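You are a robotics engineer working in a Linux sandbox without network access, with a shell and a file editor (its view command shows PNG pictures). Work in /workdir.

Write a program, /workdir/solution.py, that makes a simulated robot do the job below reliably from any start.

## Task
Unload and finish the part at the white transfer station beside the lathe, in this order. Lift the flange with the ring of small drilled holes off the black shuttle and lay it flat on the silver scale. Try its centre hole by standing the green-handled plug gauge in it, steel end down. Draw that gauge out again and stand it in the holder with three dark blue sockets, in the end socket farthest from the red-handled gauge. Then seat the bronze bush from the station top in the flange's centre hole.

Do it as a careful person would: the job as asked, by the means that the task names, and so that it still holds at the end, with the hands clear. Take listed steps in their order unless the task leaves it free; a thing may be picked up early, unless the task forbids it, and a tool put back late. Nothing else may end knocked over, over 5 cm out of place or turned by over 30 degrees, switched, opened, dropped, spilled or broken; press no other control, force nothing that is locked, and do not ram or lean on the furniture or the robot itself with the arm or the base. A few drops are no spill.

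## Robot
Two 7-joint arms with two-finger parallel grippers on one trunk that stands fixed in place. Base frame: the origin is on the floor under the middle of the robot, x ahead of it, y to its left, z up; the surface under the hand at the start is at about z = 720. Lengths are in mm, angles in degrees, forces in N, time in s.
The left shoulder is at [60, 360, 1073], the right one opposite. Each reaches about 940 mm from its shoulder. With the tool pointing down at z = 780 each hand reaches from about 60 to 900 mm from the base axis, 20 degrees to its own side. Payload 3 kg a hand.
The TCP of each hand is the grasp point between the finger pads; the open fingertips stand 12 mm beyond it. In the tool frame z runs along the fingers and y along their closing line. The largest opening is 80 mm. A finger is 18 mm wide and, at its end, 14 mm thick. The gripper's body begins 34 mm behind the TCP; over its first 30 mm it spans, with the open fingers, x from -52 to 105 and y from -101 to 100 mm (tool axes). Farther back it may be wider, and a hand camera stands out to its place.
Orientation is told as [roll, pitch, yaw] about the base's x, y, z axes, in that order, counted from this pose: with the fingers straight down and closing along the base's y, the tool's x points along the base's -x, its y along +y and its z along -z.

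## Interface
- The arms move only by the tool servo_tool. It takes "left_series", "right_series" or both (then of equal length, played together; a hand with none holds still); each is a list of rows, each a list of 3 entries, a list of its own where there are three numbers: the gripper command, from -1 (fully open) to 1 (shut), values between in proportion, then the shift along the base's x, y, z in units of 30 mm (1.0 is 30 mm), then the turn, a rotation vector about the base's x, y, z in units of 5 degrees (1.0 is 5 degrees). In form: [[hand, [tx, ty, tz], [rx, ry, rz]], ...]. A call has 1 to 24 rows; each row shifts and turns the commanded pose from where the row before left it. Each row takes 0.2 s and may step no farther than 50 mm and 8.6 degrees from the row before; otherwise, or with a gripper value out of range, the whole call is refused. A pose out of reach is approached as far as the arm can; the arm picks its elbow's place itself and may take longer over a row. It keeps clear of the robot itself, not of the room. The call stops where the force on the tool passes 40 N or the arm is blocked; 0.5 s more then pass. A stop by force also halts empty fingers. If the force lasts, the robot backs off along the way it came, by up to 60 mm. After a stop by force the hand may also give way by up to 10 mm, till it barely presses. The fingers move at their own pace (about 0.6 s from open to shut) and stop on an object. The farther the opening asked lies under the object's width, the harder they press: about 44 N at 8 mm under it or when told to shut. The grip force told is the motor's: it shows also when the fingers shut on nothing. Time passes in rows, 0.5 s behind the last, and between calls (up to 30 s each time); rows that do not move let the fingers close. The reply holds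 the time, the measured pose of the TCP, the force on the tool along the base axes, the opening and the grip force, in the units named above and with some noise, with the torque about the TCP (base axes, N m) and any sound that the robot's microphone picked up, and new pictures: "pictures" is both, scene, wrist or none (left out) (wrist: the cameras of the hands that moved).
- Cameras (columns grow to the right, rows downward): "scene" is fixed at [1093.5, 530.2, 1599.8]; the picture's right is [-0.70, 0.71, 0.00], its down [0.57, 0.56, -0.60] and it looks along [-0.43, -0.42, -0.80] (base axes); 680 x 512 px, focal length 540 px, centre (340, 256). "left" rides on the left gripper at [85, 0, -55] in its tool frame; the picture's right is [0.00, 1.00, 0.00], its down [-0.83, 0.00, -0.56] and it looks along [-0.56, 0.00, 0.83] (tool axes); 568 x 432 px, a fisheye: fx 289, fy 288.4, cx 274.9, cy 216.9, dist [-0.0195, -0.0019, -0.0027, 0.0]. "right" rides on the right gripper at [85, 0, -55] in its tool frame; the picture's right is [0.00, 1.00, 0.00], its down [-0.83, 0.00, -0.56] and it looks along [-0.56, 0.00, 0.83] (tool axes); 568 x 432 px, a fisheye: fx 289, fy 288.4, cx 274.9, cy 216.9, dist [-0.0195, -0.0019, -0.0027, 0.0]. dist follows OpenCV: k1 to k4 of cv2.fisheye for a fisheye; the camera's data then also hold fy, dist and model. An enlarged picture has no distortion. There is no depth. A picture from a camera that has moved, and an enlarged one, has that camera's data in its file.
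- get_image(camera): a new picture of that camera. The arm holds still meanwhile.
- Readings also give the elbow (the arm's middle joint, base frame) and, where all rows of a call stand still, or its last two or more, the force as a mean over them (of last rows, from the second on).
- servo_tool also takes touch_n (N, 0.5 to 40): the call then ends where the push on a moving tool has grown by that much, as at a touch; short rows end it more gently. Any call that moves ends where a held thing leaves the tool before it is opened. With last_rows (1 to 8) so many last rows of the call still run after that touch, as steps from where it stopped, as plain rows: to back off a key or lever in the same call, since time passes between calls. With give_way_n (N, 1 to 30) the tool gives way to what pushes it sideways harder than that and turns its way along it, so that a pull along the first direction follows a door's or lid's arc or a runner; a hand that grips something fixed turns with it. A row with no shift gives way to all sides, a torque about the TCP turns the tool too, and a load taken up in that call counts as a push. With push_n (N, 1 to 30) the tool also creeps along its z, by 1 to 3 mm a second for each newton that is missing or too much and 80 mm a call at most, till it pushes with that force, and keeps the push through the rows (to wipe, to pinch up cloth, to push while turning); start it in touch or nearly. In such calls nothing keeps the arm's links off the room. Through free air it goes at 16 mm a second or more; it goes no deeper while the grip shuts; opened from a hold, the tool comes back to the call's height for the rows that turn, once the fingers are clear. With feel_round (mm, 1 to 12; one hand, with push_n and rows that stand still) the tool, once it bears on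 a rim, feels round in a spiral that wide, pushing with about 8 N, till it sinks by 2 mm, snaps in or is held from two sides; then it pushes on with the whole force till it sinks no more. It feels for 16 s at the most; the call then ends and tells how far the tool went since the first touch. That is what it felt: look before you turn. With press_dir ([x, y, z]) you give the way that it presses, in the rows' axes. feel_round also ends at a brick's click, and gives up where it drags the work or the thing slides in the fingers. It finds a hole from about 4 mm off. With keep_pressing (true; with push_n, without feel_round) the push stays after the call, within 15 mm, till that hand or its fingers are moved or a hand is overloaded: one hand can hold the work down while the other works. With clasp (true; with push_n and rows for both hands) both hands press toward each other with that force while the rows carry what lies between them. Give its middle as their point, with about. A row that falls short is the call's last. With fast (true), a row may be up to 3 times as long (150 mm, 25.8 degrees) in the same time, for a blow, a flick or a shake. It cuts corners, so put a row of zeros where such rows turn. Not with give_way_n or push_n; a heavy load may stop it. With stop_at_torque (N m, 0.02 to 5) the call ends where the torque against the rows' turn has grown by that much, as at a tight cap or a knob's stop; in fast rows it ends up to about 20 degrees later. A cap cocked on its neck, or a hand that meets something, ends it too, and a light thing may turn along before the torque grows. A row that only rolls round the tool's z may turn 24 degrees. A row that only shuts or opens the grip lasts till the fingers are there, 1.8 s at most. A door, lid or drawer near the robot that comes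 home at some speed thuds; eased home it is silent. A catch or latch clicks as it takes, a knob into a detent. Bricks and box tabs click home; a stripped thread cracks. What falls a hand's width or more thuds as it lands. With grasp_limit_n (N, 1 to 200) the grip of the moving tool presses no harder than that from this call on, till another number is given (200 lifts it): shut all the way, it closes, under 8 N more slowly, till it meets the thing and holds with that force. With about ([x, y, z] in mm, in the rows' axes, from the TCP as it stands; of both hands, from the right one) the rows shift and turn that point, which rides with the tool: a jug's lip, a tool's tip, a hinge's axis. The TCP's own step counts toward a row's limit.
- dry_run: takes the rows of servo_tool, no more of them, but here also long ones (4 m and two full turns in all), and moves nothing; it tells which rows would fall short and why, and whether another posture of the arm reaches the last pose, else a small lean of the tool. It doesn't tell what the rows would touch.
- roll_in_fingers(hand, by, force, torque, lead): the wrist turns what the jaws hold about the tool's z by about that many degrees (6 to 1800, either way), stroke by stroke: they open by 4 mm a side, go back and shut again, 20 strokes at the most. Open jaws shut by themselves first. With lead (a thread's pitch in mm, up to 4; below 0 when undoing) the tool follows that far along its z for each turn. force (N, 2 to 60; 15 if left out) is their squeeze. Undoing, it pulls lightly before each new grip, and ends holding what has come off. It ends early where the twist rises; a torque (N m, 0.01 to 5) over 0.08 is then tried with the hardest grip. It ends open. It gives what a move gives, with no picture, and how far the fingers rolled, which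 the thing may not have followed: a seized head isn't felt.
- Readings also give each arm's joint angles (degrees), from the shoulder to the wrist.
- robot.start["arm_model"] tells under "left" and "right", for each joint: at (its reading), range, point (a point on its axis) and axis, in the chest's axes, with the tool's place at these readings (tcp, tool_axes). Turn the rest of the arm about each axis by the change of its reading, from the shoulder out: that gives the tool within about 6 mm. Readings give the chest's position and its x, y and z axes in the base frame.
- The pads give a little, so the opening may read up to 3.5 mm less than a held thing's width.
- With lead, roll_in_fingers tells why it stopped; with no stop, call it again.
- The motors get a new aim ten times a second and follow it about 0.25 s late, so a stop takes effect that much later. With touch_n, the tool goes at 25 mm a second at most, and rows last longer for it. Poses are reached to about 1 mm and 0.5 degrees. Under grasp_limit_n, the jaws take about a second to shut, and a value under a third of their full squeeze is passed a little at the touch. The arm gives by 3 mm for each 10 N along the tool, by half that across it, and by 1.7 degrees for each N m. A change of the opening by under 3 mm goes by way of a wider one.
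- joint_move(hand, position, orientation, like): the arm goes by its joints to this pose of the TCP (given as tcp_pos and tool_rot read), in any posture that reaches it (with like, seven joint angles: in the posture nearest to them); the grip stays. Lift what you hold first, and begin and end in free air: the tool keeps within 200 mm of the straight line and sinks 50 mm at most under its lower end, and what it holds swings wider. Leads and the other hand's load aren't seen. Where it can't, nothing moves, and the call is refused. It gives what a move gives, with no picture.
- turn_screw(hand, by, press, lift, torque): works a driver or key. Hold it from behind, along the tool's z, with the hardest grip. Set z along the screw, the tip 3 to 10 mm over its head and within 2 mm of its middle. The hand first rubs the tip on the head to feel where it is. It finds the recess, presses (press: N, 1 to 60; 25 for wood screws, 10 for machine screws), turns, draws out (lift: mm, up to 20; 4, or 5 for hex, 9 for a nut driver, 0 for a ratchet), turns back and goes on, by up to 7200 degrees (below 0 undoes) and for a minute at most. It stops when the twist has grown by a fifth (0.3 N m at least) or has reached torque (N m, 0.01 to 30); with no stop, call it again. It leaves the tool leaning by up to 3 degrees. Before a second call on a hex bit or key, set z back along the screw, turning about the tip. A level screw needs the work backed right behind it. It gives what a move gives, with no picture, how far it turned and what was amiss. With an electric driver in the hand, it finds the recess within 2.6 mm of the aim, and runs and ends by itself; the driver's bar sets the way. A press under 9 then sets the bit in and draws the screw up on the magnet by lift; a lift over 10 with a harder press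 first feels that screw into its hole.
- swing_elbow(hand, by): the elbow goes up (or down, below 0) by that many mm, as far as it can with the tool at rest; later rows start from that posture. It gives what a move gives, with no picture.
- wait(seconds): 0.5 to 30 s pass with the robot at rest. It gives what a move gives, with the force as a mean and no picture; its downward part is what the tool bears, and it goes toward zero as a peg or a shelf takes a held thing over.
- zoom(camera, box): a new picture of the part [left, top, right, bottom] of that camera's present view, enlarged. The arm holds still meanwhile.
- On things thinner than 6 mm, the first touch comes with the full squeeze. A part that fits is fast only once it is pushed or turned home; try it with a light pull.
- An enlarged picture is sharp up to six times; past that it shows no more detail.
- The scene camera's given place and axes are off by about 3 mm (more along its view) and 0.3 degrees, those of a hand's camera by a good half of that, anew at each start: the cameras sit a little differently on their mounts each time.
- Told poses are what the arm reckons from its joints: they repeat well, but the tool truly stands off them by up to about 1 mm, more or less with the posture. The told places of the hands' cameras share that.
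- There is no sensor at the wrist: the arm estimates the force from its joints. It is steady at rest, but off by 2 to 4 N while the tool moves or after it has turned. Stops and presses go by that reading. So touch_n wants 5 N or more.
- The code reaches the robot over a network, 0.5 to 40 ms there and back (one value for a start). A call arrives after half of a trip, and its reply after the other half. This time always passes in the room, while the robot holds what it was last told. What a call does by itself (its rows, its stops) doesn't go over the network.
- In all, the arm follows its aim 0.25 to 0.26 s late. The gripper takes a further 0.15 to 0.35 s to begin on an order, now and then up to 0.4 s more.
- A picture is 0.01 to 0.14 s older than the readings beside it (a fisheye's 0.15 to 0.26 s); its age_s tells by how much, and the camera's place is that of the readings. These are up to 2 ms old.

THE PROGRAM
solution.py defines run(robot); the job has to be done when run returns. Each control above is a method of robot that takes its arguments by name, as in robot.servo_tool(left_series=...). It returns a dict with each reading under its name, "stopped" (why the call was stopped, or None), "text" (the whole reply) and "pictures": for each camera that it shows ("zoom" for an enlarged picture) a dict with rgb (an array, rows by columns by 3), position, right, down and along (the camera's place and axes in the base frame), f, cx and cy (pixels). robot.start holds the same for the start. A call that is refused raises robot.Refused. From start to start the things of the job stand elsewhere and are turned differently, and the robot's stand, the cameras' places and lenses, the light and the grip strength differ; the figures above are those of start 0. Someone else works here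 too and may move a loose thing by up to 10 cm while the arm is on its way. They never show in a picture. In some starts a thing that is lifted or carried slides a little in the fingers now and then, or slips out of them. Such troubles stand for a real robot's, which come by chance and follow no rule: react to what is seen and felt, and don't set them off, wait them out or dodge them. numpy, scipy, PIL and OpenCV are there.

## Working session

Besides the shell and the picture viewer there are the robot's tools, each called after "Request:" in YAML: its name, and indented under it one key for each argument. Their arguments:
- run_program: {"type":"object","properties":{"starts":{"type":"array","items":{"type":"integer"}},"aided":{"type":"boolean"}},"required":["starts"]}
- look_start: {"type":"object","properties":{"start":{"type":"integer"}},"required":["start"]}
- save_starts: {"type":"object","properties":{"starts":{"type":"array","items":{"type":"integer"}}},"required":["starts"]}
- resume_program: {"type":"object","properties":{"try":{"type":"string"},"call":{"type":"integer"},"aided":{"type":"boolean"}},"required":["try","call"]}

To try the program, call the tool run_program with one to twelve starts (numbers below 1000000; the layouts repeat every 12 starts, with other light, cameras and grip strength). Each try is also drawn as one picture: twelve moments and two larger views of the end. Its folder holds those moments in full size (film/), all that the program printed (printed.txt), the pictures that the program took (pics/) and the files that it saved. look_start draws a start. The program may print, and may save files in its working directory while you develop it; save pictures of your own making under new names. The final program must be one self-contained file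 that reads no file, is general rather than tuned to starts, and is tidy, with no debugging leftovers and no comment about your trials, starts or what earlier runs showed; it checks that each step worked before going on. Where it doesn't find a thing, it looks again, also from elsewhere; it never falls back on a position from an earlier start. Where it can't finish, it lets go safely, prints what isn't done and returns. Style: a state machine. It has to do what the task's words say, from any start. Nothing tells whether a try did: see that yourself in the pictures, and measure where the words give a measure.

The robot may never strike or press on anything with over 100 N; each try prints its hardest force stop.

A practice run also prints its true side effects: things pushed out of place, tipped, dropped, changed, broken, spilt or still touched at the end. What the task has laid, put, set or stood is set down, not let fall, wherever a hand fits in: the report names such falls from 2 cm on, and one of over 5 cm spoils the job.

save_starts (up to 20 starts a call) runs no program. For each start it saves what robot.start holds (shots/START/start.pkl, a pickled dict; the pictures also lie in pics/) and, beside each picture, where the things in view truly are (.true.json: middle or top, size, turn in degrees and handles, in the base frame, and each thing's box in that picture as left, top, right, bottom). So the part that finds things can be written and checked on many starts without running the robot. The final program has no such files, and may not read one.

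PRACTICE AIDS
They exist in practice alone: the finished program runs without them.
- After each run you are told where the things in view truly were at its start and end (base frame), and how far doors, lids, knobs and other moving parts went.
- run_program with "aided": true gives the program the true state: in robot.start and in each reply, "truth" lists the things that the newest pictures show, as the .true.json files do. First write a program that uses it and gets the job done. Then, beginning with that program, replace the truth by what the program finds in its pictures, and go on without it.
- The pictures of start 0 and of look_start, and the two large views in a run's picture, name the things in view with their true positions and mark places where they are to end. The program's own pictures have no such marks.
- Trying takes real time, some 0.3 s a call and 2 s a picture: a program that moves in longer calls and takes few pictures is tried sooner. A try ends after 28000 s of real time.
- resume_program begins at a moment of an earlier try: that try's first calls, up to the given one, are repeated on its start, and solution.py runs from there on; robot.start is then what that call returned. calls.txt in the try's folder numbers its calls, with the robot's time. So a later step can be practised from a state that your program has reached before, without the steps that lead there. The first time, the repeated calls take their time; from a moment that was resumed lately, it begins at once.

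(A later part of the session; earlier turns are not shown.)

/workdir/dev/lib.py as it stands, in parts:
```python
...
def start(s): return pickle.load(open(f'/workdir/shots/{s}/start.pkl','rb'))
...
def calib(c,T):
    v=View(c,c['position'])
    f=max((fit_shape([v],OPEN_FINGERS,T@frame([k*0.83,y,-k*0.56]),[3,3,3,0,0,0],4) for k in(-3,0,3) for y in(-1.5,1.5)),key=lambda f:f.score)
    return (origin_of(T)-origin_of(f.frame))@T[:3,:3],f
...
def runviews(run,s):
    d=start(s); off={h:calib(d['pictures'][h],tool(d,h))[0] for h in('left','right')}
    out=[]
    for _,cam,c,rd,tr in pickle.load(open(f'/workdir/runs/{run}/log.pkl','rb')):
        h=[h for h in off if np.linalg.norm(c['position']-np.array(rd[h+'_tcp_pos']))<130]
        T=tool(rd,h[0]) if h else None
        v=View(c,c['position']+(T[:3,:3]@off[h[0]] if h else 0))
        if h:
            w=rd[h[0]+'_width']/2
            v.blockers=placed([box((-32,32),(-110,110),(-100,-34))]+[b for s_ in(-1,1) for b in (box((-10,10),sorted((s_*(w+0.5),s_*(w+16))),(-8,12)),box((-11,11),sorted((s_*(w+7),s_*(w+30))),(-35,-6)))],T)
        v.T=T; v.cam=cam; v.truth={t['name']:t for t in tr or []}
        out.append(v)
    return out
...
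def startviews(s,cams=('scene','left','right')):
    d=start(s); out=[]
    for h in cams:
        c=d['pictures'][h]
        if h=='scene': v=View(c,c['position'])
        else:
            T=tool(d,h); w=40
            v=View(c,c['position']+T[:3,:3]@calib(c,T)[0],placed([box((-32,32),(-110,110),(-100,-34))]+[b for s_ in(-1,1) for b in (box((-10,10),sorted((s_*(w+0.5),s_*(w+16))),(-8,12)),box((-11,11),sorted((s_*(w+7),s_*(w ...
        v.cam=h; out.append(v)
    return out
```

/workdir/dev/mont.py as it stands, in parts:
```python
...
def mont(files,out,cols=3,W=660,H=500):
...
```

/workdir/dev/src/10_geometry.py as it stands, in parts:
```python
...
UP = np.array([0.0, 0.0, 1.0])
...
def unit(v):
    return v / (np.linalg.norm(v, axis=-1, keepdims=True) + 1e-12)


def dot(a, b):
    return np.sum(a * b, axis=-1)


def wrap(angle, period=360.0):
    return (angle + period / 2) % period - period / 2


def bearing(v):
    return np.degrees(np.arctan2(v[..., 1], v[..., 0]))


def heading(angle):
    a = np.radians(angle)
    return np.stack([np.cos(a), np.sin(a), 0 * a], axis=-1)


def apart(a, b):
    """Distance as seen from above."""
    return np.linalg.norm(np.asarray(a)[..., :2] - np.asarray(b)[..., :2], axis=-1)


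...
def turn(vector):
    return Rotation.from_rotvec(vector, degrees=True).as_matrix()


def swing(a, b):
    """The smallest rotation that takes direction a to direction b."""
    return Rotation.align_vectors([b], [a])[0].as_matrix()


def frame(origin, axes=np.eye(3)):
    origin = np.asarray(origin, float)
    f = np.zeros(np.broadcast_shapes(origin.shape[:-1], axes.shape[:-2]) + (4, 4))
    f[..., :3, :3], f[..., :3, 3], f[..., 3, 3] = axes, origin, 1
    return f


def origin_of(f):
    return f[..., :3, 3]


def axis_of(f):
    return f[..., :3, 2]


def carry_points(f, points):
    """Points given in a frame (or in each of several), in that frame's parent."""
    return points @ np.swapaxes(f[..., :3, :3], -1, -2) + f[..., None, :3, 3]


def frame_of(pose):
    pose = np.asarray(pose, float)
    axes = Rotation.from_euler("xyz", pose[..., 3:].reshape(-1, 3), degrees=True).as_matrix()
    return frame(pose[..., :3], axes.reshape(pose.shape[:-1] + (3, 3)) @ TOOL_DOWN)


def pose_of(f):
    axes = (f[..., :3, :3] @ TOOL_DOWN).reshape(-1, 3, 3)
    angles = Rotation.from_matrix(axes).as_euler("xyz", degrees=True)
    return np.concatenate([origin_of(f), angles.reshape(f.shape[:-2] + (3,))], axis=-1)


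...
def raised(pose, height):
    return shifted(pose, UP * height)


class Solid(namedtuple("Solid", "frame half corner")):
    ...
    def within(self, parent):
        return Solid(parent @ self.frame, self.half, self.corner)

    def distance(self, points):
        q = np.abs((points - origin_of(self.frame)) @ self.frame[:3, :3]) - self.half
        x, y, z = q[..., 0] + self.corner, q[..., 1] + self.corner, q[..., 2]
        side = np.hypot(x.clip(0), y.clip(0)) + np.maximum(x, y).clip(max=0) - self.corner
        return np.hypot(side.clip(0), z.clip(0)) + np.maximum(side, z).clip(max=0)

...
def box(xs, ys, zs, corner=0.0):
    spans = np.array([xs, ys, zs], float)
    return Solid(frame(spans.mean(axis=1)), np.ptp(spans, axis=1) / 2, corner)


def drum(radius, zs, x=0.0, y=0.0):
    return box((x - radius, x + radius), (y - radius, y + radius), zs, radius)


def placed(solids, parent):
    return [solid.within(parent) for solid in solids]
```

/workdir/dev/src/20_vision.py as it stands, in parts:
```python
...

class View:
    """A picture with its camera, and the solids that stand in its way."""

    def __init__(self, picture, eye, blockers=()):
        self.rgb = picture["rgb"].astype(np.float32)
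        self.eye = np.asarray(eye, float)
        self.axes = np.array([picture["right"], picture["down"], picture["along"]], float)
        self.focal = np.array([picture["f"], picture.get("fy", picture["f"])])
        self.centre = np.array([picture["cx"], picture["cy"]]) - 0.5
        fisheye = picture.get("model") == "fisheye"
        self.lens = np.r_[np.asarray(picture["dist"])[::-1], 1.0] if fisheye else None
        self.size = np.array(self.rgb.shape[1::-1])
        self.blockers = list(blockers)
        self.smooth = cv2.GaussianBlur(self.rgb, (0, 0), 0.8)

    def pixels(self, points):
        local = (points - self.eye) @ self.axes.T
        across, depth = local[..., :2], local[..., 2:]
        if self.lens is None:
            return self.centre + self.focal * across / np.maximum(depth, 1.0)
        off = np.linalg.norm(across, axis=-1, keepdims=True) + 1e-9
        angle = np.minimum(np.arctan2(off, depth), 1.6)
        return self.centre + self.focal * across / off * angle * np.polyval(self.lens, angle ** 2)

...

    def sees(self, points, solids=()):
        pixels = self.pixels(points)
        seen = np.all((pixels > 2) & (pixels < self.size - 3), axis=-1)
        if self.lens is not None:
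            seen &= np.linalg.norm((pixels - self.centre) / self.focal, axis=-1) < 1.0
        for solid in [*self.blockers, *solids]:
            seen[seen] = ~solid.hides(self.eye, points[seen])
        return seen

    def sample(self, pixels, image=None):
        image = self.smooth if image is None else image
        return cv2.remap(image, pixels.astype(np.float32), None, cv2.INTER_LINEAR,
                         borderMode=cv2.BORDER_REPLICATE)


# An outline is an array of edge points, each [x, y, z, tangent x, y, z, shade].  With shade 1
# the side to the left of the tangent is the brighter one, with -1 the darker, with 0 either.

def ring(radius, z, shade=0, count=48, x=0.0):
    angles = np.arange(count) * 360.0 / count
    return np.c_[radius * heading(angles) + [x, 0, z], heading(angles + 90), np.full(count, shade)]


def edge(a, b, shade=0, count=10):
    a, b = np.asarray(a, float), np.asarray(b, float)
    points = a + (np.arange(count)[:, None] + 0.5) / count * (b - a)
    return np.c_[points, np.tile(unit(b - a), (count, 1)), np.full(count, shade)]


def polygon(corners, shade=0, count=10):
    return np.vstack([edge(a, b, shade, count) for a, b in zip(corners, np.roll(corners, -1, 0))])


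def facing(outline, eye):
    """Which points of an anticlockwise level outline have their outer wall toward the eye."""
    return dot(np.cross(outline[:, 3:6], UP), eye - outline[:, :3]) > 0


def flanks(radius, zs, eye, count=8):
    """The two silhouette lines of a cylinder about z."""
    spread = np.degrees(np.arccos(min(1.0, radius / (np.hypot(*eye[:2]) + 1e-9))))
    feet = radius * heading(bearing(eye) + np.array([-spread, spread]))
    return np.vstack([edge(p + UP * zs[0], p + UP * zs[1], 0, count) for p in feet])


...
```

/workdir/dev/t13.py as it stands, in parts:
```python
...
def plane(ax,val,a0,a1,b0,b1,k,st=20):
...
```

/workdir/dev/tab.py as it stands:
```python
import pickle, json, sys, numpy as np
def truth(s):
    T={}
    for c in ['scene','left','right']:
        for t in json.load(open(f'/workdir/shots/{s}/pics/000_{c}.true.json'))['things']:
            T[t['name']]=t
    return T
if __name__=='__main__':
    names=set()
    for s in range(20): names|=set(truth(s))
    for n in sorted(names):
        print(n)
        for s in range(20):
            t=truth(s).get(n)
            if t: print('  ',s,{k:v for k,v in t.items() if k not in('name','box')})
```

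```bash
cd /workdir/dev
python3 - <<'E'
p='src/10_geometry.py'; s=open(p).read()
s=s.replace('''def placed(solids, parent):''','''def rod(a, b, radius):
    half = np.linalg.norm(b - a) / 2 + radius * 0.8
    return drum(radius, (-half, half)).within(frame((a + b) / 2, swing(UP, b - a)))


def balls(radius, xs, ys, zs):
    """A lattice of spheres, each [x, y, z, radius]."""
    return np.array(list(itertools.product(xs, ys, zs, [radius])), float)


def placed(solids, parent):''')
s=s.replace('''def origin_of(f):''','''def spin(angles):
    return frame(np.zeros(3), turn(np.multiply.outer(angles, UP)))


def origin_of(f):''')
open(p,'w').write(s)
p='src/20_vision.py'; s=open(p).read()
s=s.replace('''        self.rgb = picture["rgb"].astype(np.float32)
''','''        self.rgb = (picture["rgb"] / cast).astype(np.float32)
''').replace("def __init__(self, picture, eye, blockers=()):","def __init__(self, picture, eye, cast=1.0, blockers=()):")
s=s.replace('''class View:''','''def colour_cast(picture):
    """The tint of a camera and its light, taking most of the workshop to be grey."""
    colours = picture["rgb"].reshape(-1, 3).astype(float)
    colours = colours[(colours.min(axis=1) > 15) & (colours.max(axis=1) < 245)]
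    return np.median(colours / colours.mean(axis=1, keepdims=True), axis=0)


class View:''')
s=s.replace('''0.8)

    def pixels''','''0.8)
        self.hsv = cv2.cvtColor(self.smooth / 255, cv2.COLOR_RGB2HSV)

    def pixels''')
s=s.replace('''

# An outline is''','''
    def painted(self, paint):
        """A mask of the pixels that have this paint."""
        hue, saturation, value = np.moveaxis(self.hsv, -1, 0)
        return ((np.abs(wrap(hue - paint.hue)) < paint.spread) & (saturation > paint.saturation)
                & (saturation * value > 0.015)).astype(np.uint8)


Paint = namedtuple("Paint", "hue spread saturation")


# An outline is''')
s+='''def edge_maps(image, valid, count=24):
    """How clearly the image brightens in each of count directions, then the same for either sense."""
    slope = np.dstack([cv2.Sobel(image, -1, 1, 0), cv2.Sobel(image, -1, 0, 1)])
    strength = np.linalg.norm(slope, axis=-1)
    clarity = valid * strength / (strength + 3 * np.median(strength[valid]) + 1.0)
    agreement = unit(slope) @ heading(np.arange(count) * 360.0 / count)[:, :2].T.astype(np.float32)
    maps = cv2.dilate(clarity[..., None] * (10 * agreement - 9).clip(0), np.ones((3, 3)))
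    maps = np.moveaxis(maps, -1, 0)
    return np.ascontiguousarray([maps, np.maximum(maps, np.roll(maps, count // 2, axis=0))])


def sweep(view, shape, plane, xs, ys, yaws, cell, count):
    """The likeliest places for a shape that stands level within a rectangle of a plane."""
    outline = shape.outline(UP * 1e4)
    top = np.median(outline[:, 2])
    outline = outline[np.abs(outline[:, 2] - top) < 2 * cell]
    rim = int(np.hypot(outline[:, 0], outline[:, 1]).max() / cell) + 2
    along, across = (np.arange(low - rim * cell, high + rim * cell, cell) for low, high in (xs, ys))
    grid = np.stack(np.broadcast_arrays(along, across[:, None], top), axis=-1)
    points = carry_points(plane, grid.reshape(-1, 3))
    valid = view.frames(points).reshape(grid.shape[:2])
    if not valid.any():
        return []
    image = view.sample(view.pixels(points.reshape(grid.shape))) @ shape.channels[:, 0].astype(np.float32)
    maps = edge_maps(cv2.GaussianBlur(image, (0, 0), 0.7), valid)
    grid = grid[rim:-rim, rim:-rim] * [1, 1, 0]
    windows = np.lib.stride_tricks.sliding_window_view(maps, grid.shape[:2], axis=(2, 3))
    either = (outline[:, 6] == 0).astype(int)
    brighter = bearing(outline[:, 3:6]) + np.where(outline[:, 6] < 0, -90, 90)
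    votes = []
    for yaw in yaws:
        cells = np.rint(carry_points(spin(yaw), outline[:, :3]) / cell).astype(int) + rim
        ways = np.rint((brighter + yaw) / 360 * maps.shape[1]).astype(int) % maps.shape[1]
        votes.append(sum(windows[index] for index in zip(either, ways, cells[:, 1], cells[:, 0])))
    best, best_yaw = np.max(votes, axis=0), np.argmax(votes, axis=0)
    places = []
    while len(places) < count and best.max() > 0.15 * len(outline):
        peak = np.unravel_index(best.argmax(), best.shape)
        places.append(plane @ frame(grid[peak]) @ spin(yaws[best_yaw[peak]]))
        best[apart(grid, grid[peak]) < 5 * cell] = 0
    return places


def blobs(view, paint):
    """The pixels of each patch of this paint, the largest first."""
    mask = cv2.morphologyEx(view.painted(paint), cv2.MORPH_OPEN, np.ones((3, 3)))
    _, labels, stats, _ = cv2.connectedComponentsWithStats(mask)
    areas = stats[1:, cv2.CC_STAT_AREA]
    return [np.argwhere(labels == k + 1)[:, ::-1] for k in np.argsort(-areas)[:25] if areas[k] > 25]


'''
s=s.replace('''    def sees(self, points, solids=()):
        pixels = self.pixels(points)
        seen = np.all((pixels > 2) & (pixels < self.size - 3), axis=-1)
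        if self.lens is not None:
            seen &= np.linalg.norm((pixels - self.centre) / self.focal, axis=-1) < 1.0
''','''    def frames(self, points):
        pixels = self.pixels(points)
        inside = np.all((pixels > 2) & (pixels < self.size - 3), axis=-1)
        if self.lens is not None:
            inside &= np.linalg.norm((pixels - self.centre) / self.focal, axis=-1) < 1.0
        return inside

    def sees(self, points, solids=()):
        seen = self.frames(points)
''')
open(p,'w').write(s)
p='lib.py'; s=open(p).read()
s=s.replace("calib(c,T)[0],placed","calib(c,T)[0],colour_cast(c),placed").replace("if h=='scene': v=View(c,c['position'])","if h=='scene': v=View(c,c['position'],colour_cast(c))").replace("if h else 0))","if h else 0),colour_cast(d['pictures'][h[0] if h else 'scene']))")
open(p,'w').write(s)
E
cat > src/30_models.py <<'E'
# ---------------------------------------------------------------- the station and its things

# A thing's own frame has its origin in the middle of its foot, and z up.  The station's frame
# lies on its top under the middle of the shuttle, with x along the rails, away from the holder.
STATION_TOP, STATION_X, STATION_Y = 720.0, (-542.0, 223.0), (-372.0, 190.0)
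SHUTTLE_PIN = 62.0
FLANGE_RADIUS, RECESS_RADIUS, HUB_RADIUS, MOUTH_RADIUS = 90.0, 55.0, 32.0, 15.8
FLANGE_TOP, BORE_MOUTH, HUB_TOP = 32.0, 26.0, 24.0
GAUGE_TOP, HANDLE_TOP, HANDLE_RADIUS = 115.0, 113.0, 9.0
PLUG_TOP, PLUG_LEAD, PLUG_RADIUS = 34.0, 0.5, 14.7
BUSH_TOP, COLLAR_EDGE, COLLAR_SEAT, SLEEVE_LEAD = 28.0, 27.0, 25.0, 0.5
COLLAR_RADIUS, SLEEVE_RADIUS, LINING_RADIUS = 18.0, 14.7, 10.4
SCALE_HALF, SCALE_TOP, TARE_KEY = (85.0, 110.0), 18.0, (56.0, -86.0)
SOCKET_PITCH, SOCKET_TOP, SOCKET_FLOOR, SOCKET_OUTER, SOCKET_INNER = 58.0, 33.0, 8.0, 27.5, 16.25

# The top is left a little low, so that fingertips may come close to it.
STATION_SOLIDS = [
    box(STATION_X, STATION_Y, (-700, -9)),
    box((-438, 138), (-90, 150), (-9, 0)),          # base plate
    box((-430, 118), (-68, -52), (0, 22)),          # rails
    box((-430, 118), (22, 38), (0, 22)),
    box((-61, 61), (-78, 80), (0, 40)),             # shuttle, its disc and its pin
    drum(42, (0, 44), y=-15),
    drum(14, (0, SHUTTLE_PIN), y=-15),
    box((-410, 88), (80, 128), (0, 62)),            # drive cylinder, carriage, cable chain, hose
    box((-30, 30), (55, 128), (0, 68)),
    box((-260, 90), (148, 182), (0, 22)),
    box((-405, -255), (128, 215), (20, 50), 30),
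    box((-336, -298), (-282, -247), (0, 198)),      # post, with its bar and orange plate
    box((-495, -336), (-255, -246), (166, 190)),
    box((-507, -437), (-247, -242), (32, 188)),
    box((108, 195), (-335, -230), (0, 222)),        # valve block and its slanted cylinder
    box((135, 185), (-230, -150), (70, 185)),
    box((132, 185), (-150, -72), (0, 125)),
]

# A shape gives its outline for an eye, the solids that hide parts of that outline, the colour
# channels that show it best, and how far (mm) a true edge may lie off the outline.
Shape = namedtuple("Shape", "outline core channels slack")

GREY = np.array([[0.33], [0.33], [0.33]])
GREEN = np.array([[-0.9, 0.2], [1.2, 0.2], [-0.3, 0.2]])
RED = np.array([[0.9, 0.2], [-0.45, 0.2], [-0.45, 0.2]])
BRONZE = np.array([[0.6, 0.15], [0.4, 0.15], [-1.0, 0.15]])
BLUE = np.array([[-0.7, 0.33], [0.0, 0.33], [1.2, 0.33]])


def rectangle(xs, ys, z, shade=0, count=20):
    return polygon([(xs[i], ys[j], z) for i, j in ((0, 0), (1, 0), (1, 1), (0, 1))], shade, count)


def near_arc(radius, z, eye):
    outline = ring(radius, z)
    return outline[facing(outline, eye)]


def station_outline(eye):
    return np.vstack([
        rectangle(STATION_X, STATION_Y, 0),
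        edge((-438, 150, 6), (-438, -90, 6), -1, 24), edge((-438, -90, 6), (-90, -90, 6), -1, 30),
        *(edge((-425, y, 24), (-110, y, 24), shade, 14)
          for y, shade in ((-68, 1), (-52, -1), (22, 1), (38, -1))),
        *(edge((x, -244, 40), (x, -244, 180), 0, 12) for x in (-508, -436))])


def flange_outline(eye):
    return np.vstack([ring(FLANGE_RADIUS, FLANGE_TOP - 0.5), near_arc(FLANGE_RADIUS, HUB_TOP, eye),
                      ring(RECESS_RADIUS, FLANGE_TOP, -1, 72), ring(MOUTH_RADIUS, BORE_MOUTH, 0, 24)])


def gauge_outline(eye):
    corners = HANDLE_RADIUS * heading(60.0 * np.arange(6))
    lit = facing(polygon(corners, count=1), eye)
    lines = [edge(corners[k] + UP * PLUG_TOP, corners[k] + UP * HANDLE_TOP, -1 if lit[k] else 1, 20)
             for k in range(6) if lit[k] != lit[k - 1]]
    cap = polygon(corners + UP * HANDLE_TOP, count=5)
    return np.vstack([*lines, cap[facing(cap, eye) != (eye[2] > GAUGE_TOP)],
                      ring(PLUG_RADIUS, PLUG_TOP, 0, 36), near_arc(PLUG_RADIUS, PLUG_LEAD, eye),
                      flanks(PLUG_RADIUS, (PLUG_LEAD, PLUG_TOP), eye, 5)])


def bush_outline(eye):
    if eye[2] > BUSH_TOP / 2:
        rings = [ring(COLLAR_RADIUS, COLLAR_EDGE), ring(LINING_RADIUS, BUSH_TOP, 0, 36),
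                 near_arc(SLEEVE_RADIUS, SLEEVE_LEAD, eye)]
    else:
        rings = [ring(COLLAR_RADIUS, COLLAR_SEAT), ring(LINING_RADIUS, 0.0, 0, 36),
                 ring(SLEEVE_RADIUS, SLEEVE_LEAD)]
    return np.vstack([*rings, flanks(SLEEVE_RADIUS, (SLEEVE_LEAD, COLLAR_SEAT), eye)])


def scale_outline(eye):
    outline = rectangle(*np.outer(SCALE_HALF, (-1, 1)), SCALE_TOP, count=24)
    return outline[np.any(np.abs(outline[:, :2]) < np.subtract(SCALE_HALF, 14.0), axis=1)]


def holder_outline(eye):
    return np.vstack([ring(radius, SOCKET_TOP, shade, 32, x) for x in SOCKET_PITCH * np.arange(-1, 2)
                      for radius, shade in ((SOCKET_OUTER, 0), (SOCKET_INNER, -1))])


def finger_outline(eye):
    return np.vstack([line for side in (-1, 1) for line in (
        edge((9, side * 48.8, -5), (9, side * 48.8, 9), -side, 14),
        edge((-8, side * 47.3, -6.2), (8, side * 47.3, -6.2), -side, 10),
        edge((9, side * 44, 9.8), (9, side * 52, 9.8), 0, 8))])


STATION = Shape(station_outline, [], GREY, 2.5)
OPEN_FINGERS = Shape(finger_outline, [], GREY, 0.3)

# A model has a shape, the solids that it fills, and maybe a paint that shows at its spots.
Model = namedtuple("Model", "shape solids paint spots", defaults=(None, None))


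def gauge_model(channels, paint):
    core = [drum(7.2, (PLUG_TOP, HANDLE_TOP - 1)), drum(PLUG_RADIUS - 1, (2, PLUG_TOP - 1))]
    solids = [drum(HANDLE_RADIUS, (0, GAUGE_TOP)), drum(PLUG_RADIUS, (0, PLUG_TOP))]
    return Model(Shape(gauge_outline, core, channels, 0.7), solids, paint, edge(UP * 45, UP * 105)[:, :3])


FLANGE, SCALE, HOLDER, RED_GAUGE, GAUGE, BUSH = "flange", "scale", "holder", "red gauge", "green gauge", "bush"
MODELS = {
    FLANGE: Model(Shape(flange_outline, [], GREY, 0.8),
                  [drum(FLANGE_RADIUS, (HUB_TOP - 2, BORE_MOUTH)), drum(HUB_RADIUS, (0, HUB_TOP))]),
    SCALE: Model(Shape(scale_outline, [], GREY, 1.8),
                 [box(*np.outer(SCALE_HALF, (-1, 1)), (0, SCALE_TOP), 15)]),
    RED_GAUGE: gauge_model(RED, Paint(0, 13, 0.35)),
    GAUGE: gauge_model(GREEN, Paint(138, 28, 0.3)),
    HOLDER: Model(Shape(holder_outline, [], BLUE, 0.8),
                  [box((-86, 86), (-28, 28), (0, SOCKET_TOP), 28), box((-90, 90), (-35, 35), (0, SOCKET_FLOOR))],
                  Paint(220, 30, 0.12),
                  np.vstack([ring(22, SOCKET_TOP, 0, 12, x) for x in SOCKET_PITCH * np.arange(-1, 2)])[:, :3]),
    BUSH: Model(Shape(bush_outline, [drum(17.3, (25.5, 26.5)), drum(14.0, (1.5, 27))], BRONZE, 0.5),
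                [drum(COLLAR_RADIUS, (0, BUSH_TOP))], Paint(36, 12, 0.25), ring(14, BUSH_TOP - 1, 0, 16)[:, :3]),
}


E
cat > src/50_planning.py <<'E'
# ---------------------------------------------------------------- the arms' build, and planning

UPPER_ARM, FOREARM, FOREARM_DROOP, WRIST_OFFSET, WRIST_LENGTH = 326.6, 392.8, 12.1, 88.0, 207.0
FULL_OPENING, FINGERTIP = 80.0, 12.0
LEAST_ROOM, ROUTE_ROOM, AMPLE_ROOM = 6.0, 18.0, 60.0

# The gripper body and its corners, the box and camera on it, its cable, and the last link.
HAND_BALLS = np.vstack([
    balls(22, [0], np.linspace(-82, 82, 9), [-54, -80]), balls(10, [-9, 9], [-93, 93], [-42]),
    balls(18, [-36], [-8, 8], [-48, -68]), balls(24, [90], [-4, 4], [-59]),
    balls(13, [65], [0], [-80]), balls(13, [47], [0], [-92]), balls(14, [0], [-88, -62, 62, 88], [-114]),
    balls(36, [0], [0], [-92]), balls(50, [0], [0], [-135, -170, -207, -240])])

Posture = namedtuple("Posture", "wrist elbow hinge slack")


def finger_balls(opening):
    sides = np.array([-1, 1])
    return np.vstack([balls(8, [-3, 3], sides * (opening / 2 + 7), [4, -4]),
                      balls(12, [0], sides * (opening / 2 + 16), [-15, -27])])


def hand_solids(opening):
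    """What hides a hand camera's view: the gripper's body and its fingers."""
    return [box((-28, 28), (-105, 105), (-100, -34))] + [
        box((-10, 10), side * (opening / 2 + np.array(ys)), zs)
        for side in (-1, 1) for ys, zs in (((0.5, 16), (-8, FINGERTIP)), ((7, 30), (-35, -6)))]


class Build:
    """An arm's geometry, with the elbow over the line from the shoulder to the wrist."""

    def __init__(self, shoulder, side):
        self.shoulder, self.side = shoulder, side
        self.column = drum(95, (0, shoulder[2] + 70), *shoulder[:2])
        self.balls = np.vstack([HAND_BALLS, balls(34, [-40], [40 * side], [-128])])

    def easy_yaw(self, points):
        """The yaw that has the last joint in the middle of its range."""
        return bearing(points[..., :3] - self.shoulder) - 45.0 * self.side

    def poses(self, tools):
        """Poses for tool frames, each yaw counted the way round that the last joint can take."""
        poses = pose_of(tools)
        easy = self.easy_yaw(poses)
        poses[..., 5] = easy + wrap(poses[..., 5] - easy)
        return poses

    def posture(self, poses):
        """Where the joints are, and how far (mm or degrees) the arm is from a limit."""
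        tools = frame_of(poses)
        axis = axis_of(tools)
        root = origin_of(tools) - WRIST_LENGTH * axis
        forearm = unit((root - self.shoulder) * [1, 1, 0]) - 0.5 * UP
        for _ in range(4):
            outward = unit(forearm - dot(forearm, axis)[..., None] * axis)
            wrist = root - WRIST_OFFSET * outward
            span = np.linalg.norm(wrist - self.shoulder, axis=-1, keepdims=True)
            ahead = (wrist - self.shoulder) / span
            above = unit(UP - ahead[..., 2:] * ahead)
            rise = np.arccos(np.clip((FOREARM ** 2 + span ** 2 - UPPER_ARM ** 2) / (2 * FOREARM * span), -1, 1))
            droop = rise + np.radians(FOREARM_DROOP)
            forearm = ahead * np.cos(droop) - above * np.sin(droop)
        elbow = wrist - FOREARM * (ahead * np.cos(rise) - above * np.sin(rise))
        hinge = np.cross(outward, axis)
        bend = np.degrees(np.arccos(dot(forearm, axis).clip(-1, 1)))
        back = -tools[..., :3, 0]
        twist = np.degrees(np.arctan2(dot(back, hinge), dot(back, outward))) + 45.0 * self.side
        roughly = poses[..., 5] - self.easy_yaw(poses)
        twist = roughly + wrap(twist - roughly)
        slack = np.min([UPPER_ARM + FOREARM - span[..., 0], apart(wrist, self.shoulder) - 190.0,
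                        bend - 10.0, 2 * (158.0 - np.abs(twist))], axis=0)
        return Posture(wrist, elbow, hinge * self.side, slack)

    def solids(self, pose):
        """The arm in rough, as it stands in the way of the other arm or of the scene camera."""
        wrist, elbow, hinge, _ = self.posture(pose)
        hand = [box((-32, 32), (-105, 105), (-125, -34)), box((-52, 112), (-20, 20), (-100, -36)),
                box((-10, 10), (-68, 68), (-34, FINGERTIP)), drum(70, (-280, -100))]
        return placed(hand, frame_of(pose)) + [
            rod(wrist - 15 * hinge, wrist + 80 * hinge, 60), rod(wrist + 30 * hinge, elbow, 80),
            rod(elbow, self.shoulder, 100), self.column]


class Planner:
    """Measures the room that an arm, with what it holds, has among solids, and finds it ways."""

    METRIC = np.array([1, 1, 1, 3, 3, 1.8])

    def __init__(self, build, solids, opening, load=np.zeros((0, 4))):
        self.build = build
        self.solids = [*solids, build.column]
        self.balls = np.vstack([build.balls, finger_balls(opening), load])

    def room(self, poses):
        wrist, elbow, hinge, slack = self.build.posture(poses)
        room = np.minimum(slack, AMPLE_ROOM)
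        live = np.flatnonzero(room > -AMPLE_ROOM / 4)
        back = unit(elbow - wrist)
        links = [wrist + aside * hinge + behind * back
                 for aside, behind in ((-5, 0), (35, 0), (72, 0), (65, 70), (45, 140), (10, 210))]
        centres = np.concatenate([carry_points(frame_of(poses)[live], self.balls[:, :3]),
                                  np.stack(links, axis=1)[live]], axis=1)
        radii = np.r_[self.balls[:, 3], np.full(len(links), 56.0)]
        lows, highs = (centres - radii[:, None]).min(axis=1), (centres + radii[:, None]).max(axis=1)
        for solid in self.solids:
            middle, extent = origin_of(solid.frame), np.abs(solid.frame[:3, :3]) @ solid.half
            gap = np.maximum(lows - middle - extent, middle - extent - highs).max(axis=1)
            near = gap < room[live].clip(0)
            room[live[near]] = np.minimum(room[live[near]], (solid.distance(centres[near]) - radii).min(axis=1))
        return room

    def length(self, a, b):
        return np.linalg.norm((b - a) * self.METRIC, axis=-1)

    def line(self, a, b):
        return np.linspace(a, b, 2 + int(self.length(a, b) / 8))

    def route(self, start, goal):
        """Corners of a free way: straight, else over the top, else round by random trees."""
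        ends = self.room(np.array([start, goal]))

        def free(*corners):
            poses = np.vstack([self.line(a, b) for a, b in zip(corners, corners[1:])])
            wanted = np.minimum(ends[0] - 2 + 0.08 * self.length(start, poses),
                                ends[1] - 2 + 0.08 * self.length(goal, poses))
            return np.all(self.room(poses) >= wanted.clip(max=ROUTE_ROOM))

        if free(start, goal):
            return [start, goal]
        for level in max(start[2], goal[2]) + np.arange(0, 260, 20):
            over_start, over_goal = raised(start, level - start[2]), raised(goal, level - goal[2])
            for bends in ([], [np.r_[over_goal[:3], start[3:]]], [np.r_[over_start[:3], goal[3:]]]):
                corners = [start, over_start, *bends, over_goal, goal]
                if free(*corners):
                    return self.shortened(corners, free)
        corners = self.explore(start, goal, free)
        return corners and self.shortened(corners, free)

    def explore(self, start, goal, free):
        random = np.random.default_rng(0)
        trees = [[[start]], [[goal]]]
        for attempt in range(1200):
            aim = start + random.uniform(0, 1, 6) * (goal - start)
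            aim = raised(aim, 60) + random.normal(0, [90, 90, 70, 6, 10, 30])
            reached = []
            for tree in trees if attempt % 2 else trees[::-1]:
                branch = tree[np.argmin(self.length(np.array([way[-1] for way in tree]), aim))]
                for pose in np.linspace(branch[-1], aim, 2 + int(self.length(branch[-1], aim) / 40))[1:]:
                    if not free(branch[-1], pose):
                        break
                    branch = branch + [pose]
                    tree.append(branch)
                aim = branch[-1]
                reached.append(branch)
            if np.allclose(reached[0][-1], reached[1][-1]):
                corners = reached[0] + reached[1][::-1]
                return corners if attempt % 2 else corners[::-1]
        return None

    @staticmethod
    def shortened(corners, free):
        kept = [0]
        while kept[-1] < len(corners) - 1:
            here = kept[-1]
            kept.append(next(k for k in range(len(corners) - 1, here, -1)
                             if k == here + 1 or free(corners[here], corners[k])))
        return [corners[k] for k in kept]


E
cat > t15.py <<'E'
from lib import *
ims=[]
for s in (0,1,8,9,6,4):
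    d=start(s); v=startviews(s,('scene',))[0]
    im=np.ascontiguousarray(cv2.resize(v.rgb[:,:,::-1].clip(0,255).astype(np.uint8),None,fx=2,fy=2))
    for h,side in(('left',1),('right',-1)):
        b=Build(np.array([60,360.*side,1073]),side); p=np.array(d[h+'_tcp_pos']+d[h+'_tool_rot'])
        w,e,hi,sl=b.posture(p); print(e,d[h+'_elbow'],sl,d[h+'_joint angles'])
        C=np.vstack([carry_points(frame_of(p),np.vstack([b.balls,finger_balls(80)])[:,:3]),[w+a*hi+k*unit(e-w) for a,k in ((-5, 0), (35, 0), (72, 0), (65, 70), (45, 140), (10, 210))]]); R=np.r_[b.balls[:,3],finger_balls(80)[:,3],[56]*6]
        for c,r in zip(C,R): cv2.circle(im,tuple(int(x) for x in v.pixels(c)*2),int(2*r*v.focal[0]/((c-v.eye)@v.axes[2])),(0,0,255) if r==34 else (0,200,0),1,cv2.LINE_AA)
    ims.append(im[:640])
mont(ims,'a.png',2,990,470)
E
python3 t15.py
```

```text
[  18.17  367.83 1396.82] [16.0, 353.9, 1396.9] 55.46012351231765 [4.0, -22.2, 6.0, 136.7, 2.5, 65.4, 8.5]
[ 158.76 -313.58 1380.83] [159.1, -314.9, 1381.1] 53.357844553270375 [20.5, 4.8, 4.8, 111.9, -0.4, 63.2, 25.4]
[  18.91  371.68 1396.79] [14.1, 353.0, 1396.0] 54.49050549061093 [6.6, -22.4, 8.4, 137.7, 3.6, 64.5, 12.9]
[  78.71 -351.26 1398.95] [76.0, -346.0, 1399.1] 55.11163311557678 [18.8, -11.1, 5.9, 125.9, 1.3, 65.0, 24.1]
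[ 126.59  358.72 1392.74] [125.9, 359.1, 1393.1] 50.29000744893424 [1.4, -2.9, -0.3, 122.6, 0.0, 60.2, 1.1]
[  82.16 -350.59 1398.71] [79.9, -344.9, 1399.0] 41.71529409692272 [17.5, -10.4, 5.4, 138.5, 1.2, 51.7, 22.0]
[  83.17  357.88 1398.77] [82.9, 354.0, 1399.1] 44.98065057596031 [1.1, -10.5, 4.1, 135.6, 0.9, 54.9, 4.5]
[ 197.73 -298.54 1362.69] [200.0, -304.1, 1362.9] 56.98289897219763 [18.4, 13.0, 6.2, 100.1, -1.5, 67.0, 25.0]
[ 118.38  361.98 1394.33] [118.0, 361.9, 1393.9] 54.42462371619578 [-1.7, -4.3, -0.2, 120.0, 0.0, 64.3, -1.9]
[ 162.5  -316.49 1380.03] [164.1, -319.0, 1379.9] 49.94703123432095 [17.9, 5.3, 5.2, 114.7, -0.6, 60.0, 23.3]
[ 206.52  218.45 1328.27] [214.0, 225.9, 1328.0] 49.65592671552954 [38.4, 24.1, 6.5, 96.4, -3.1, 59.7, 45.9]
[ -13.8  -338.01 1390.39] [-11.8, -333.9, 1389.9] 47.373921754975456 [-18.1, -28.2, 1.4, 151.0, 0.8, 57.4, -17.3]
```

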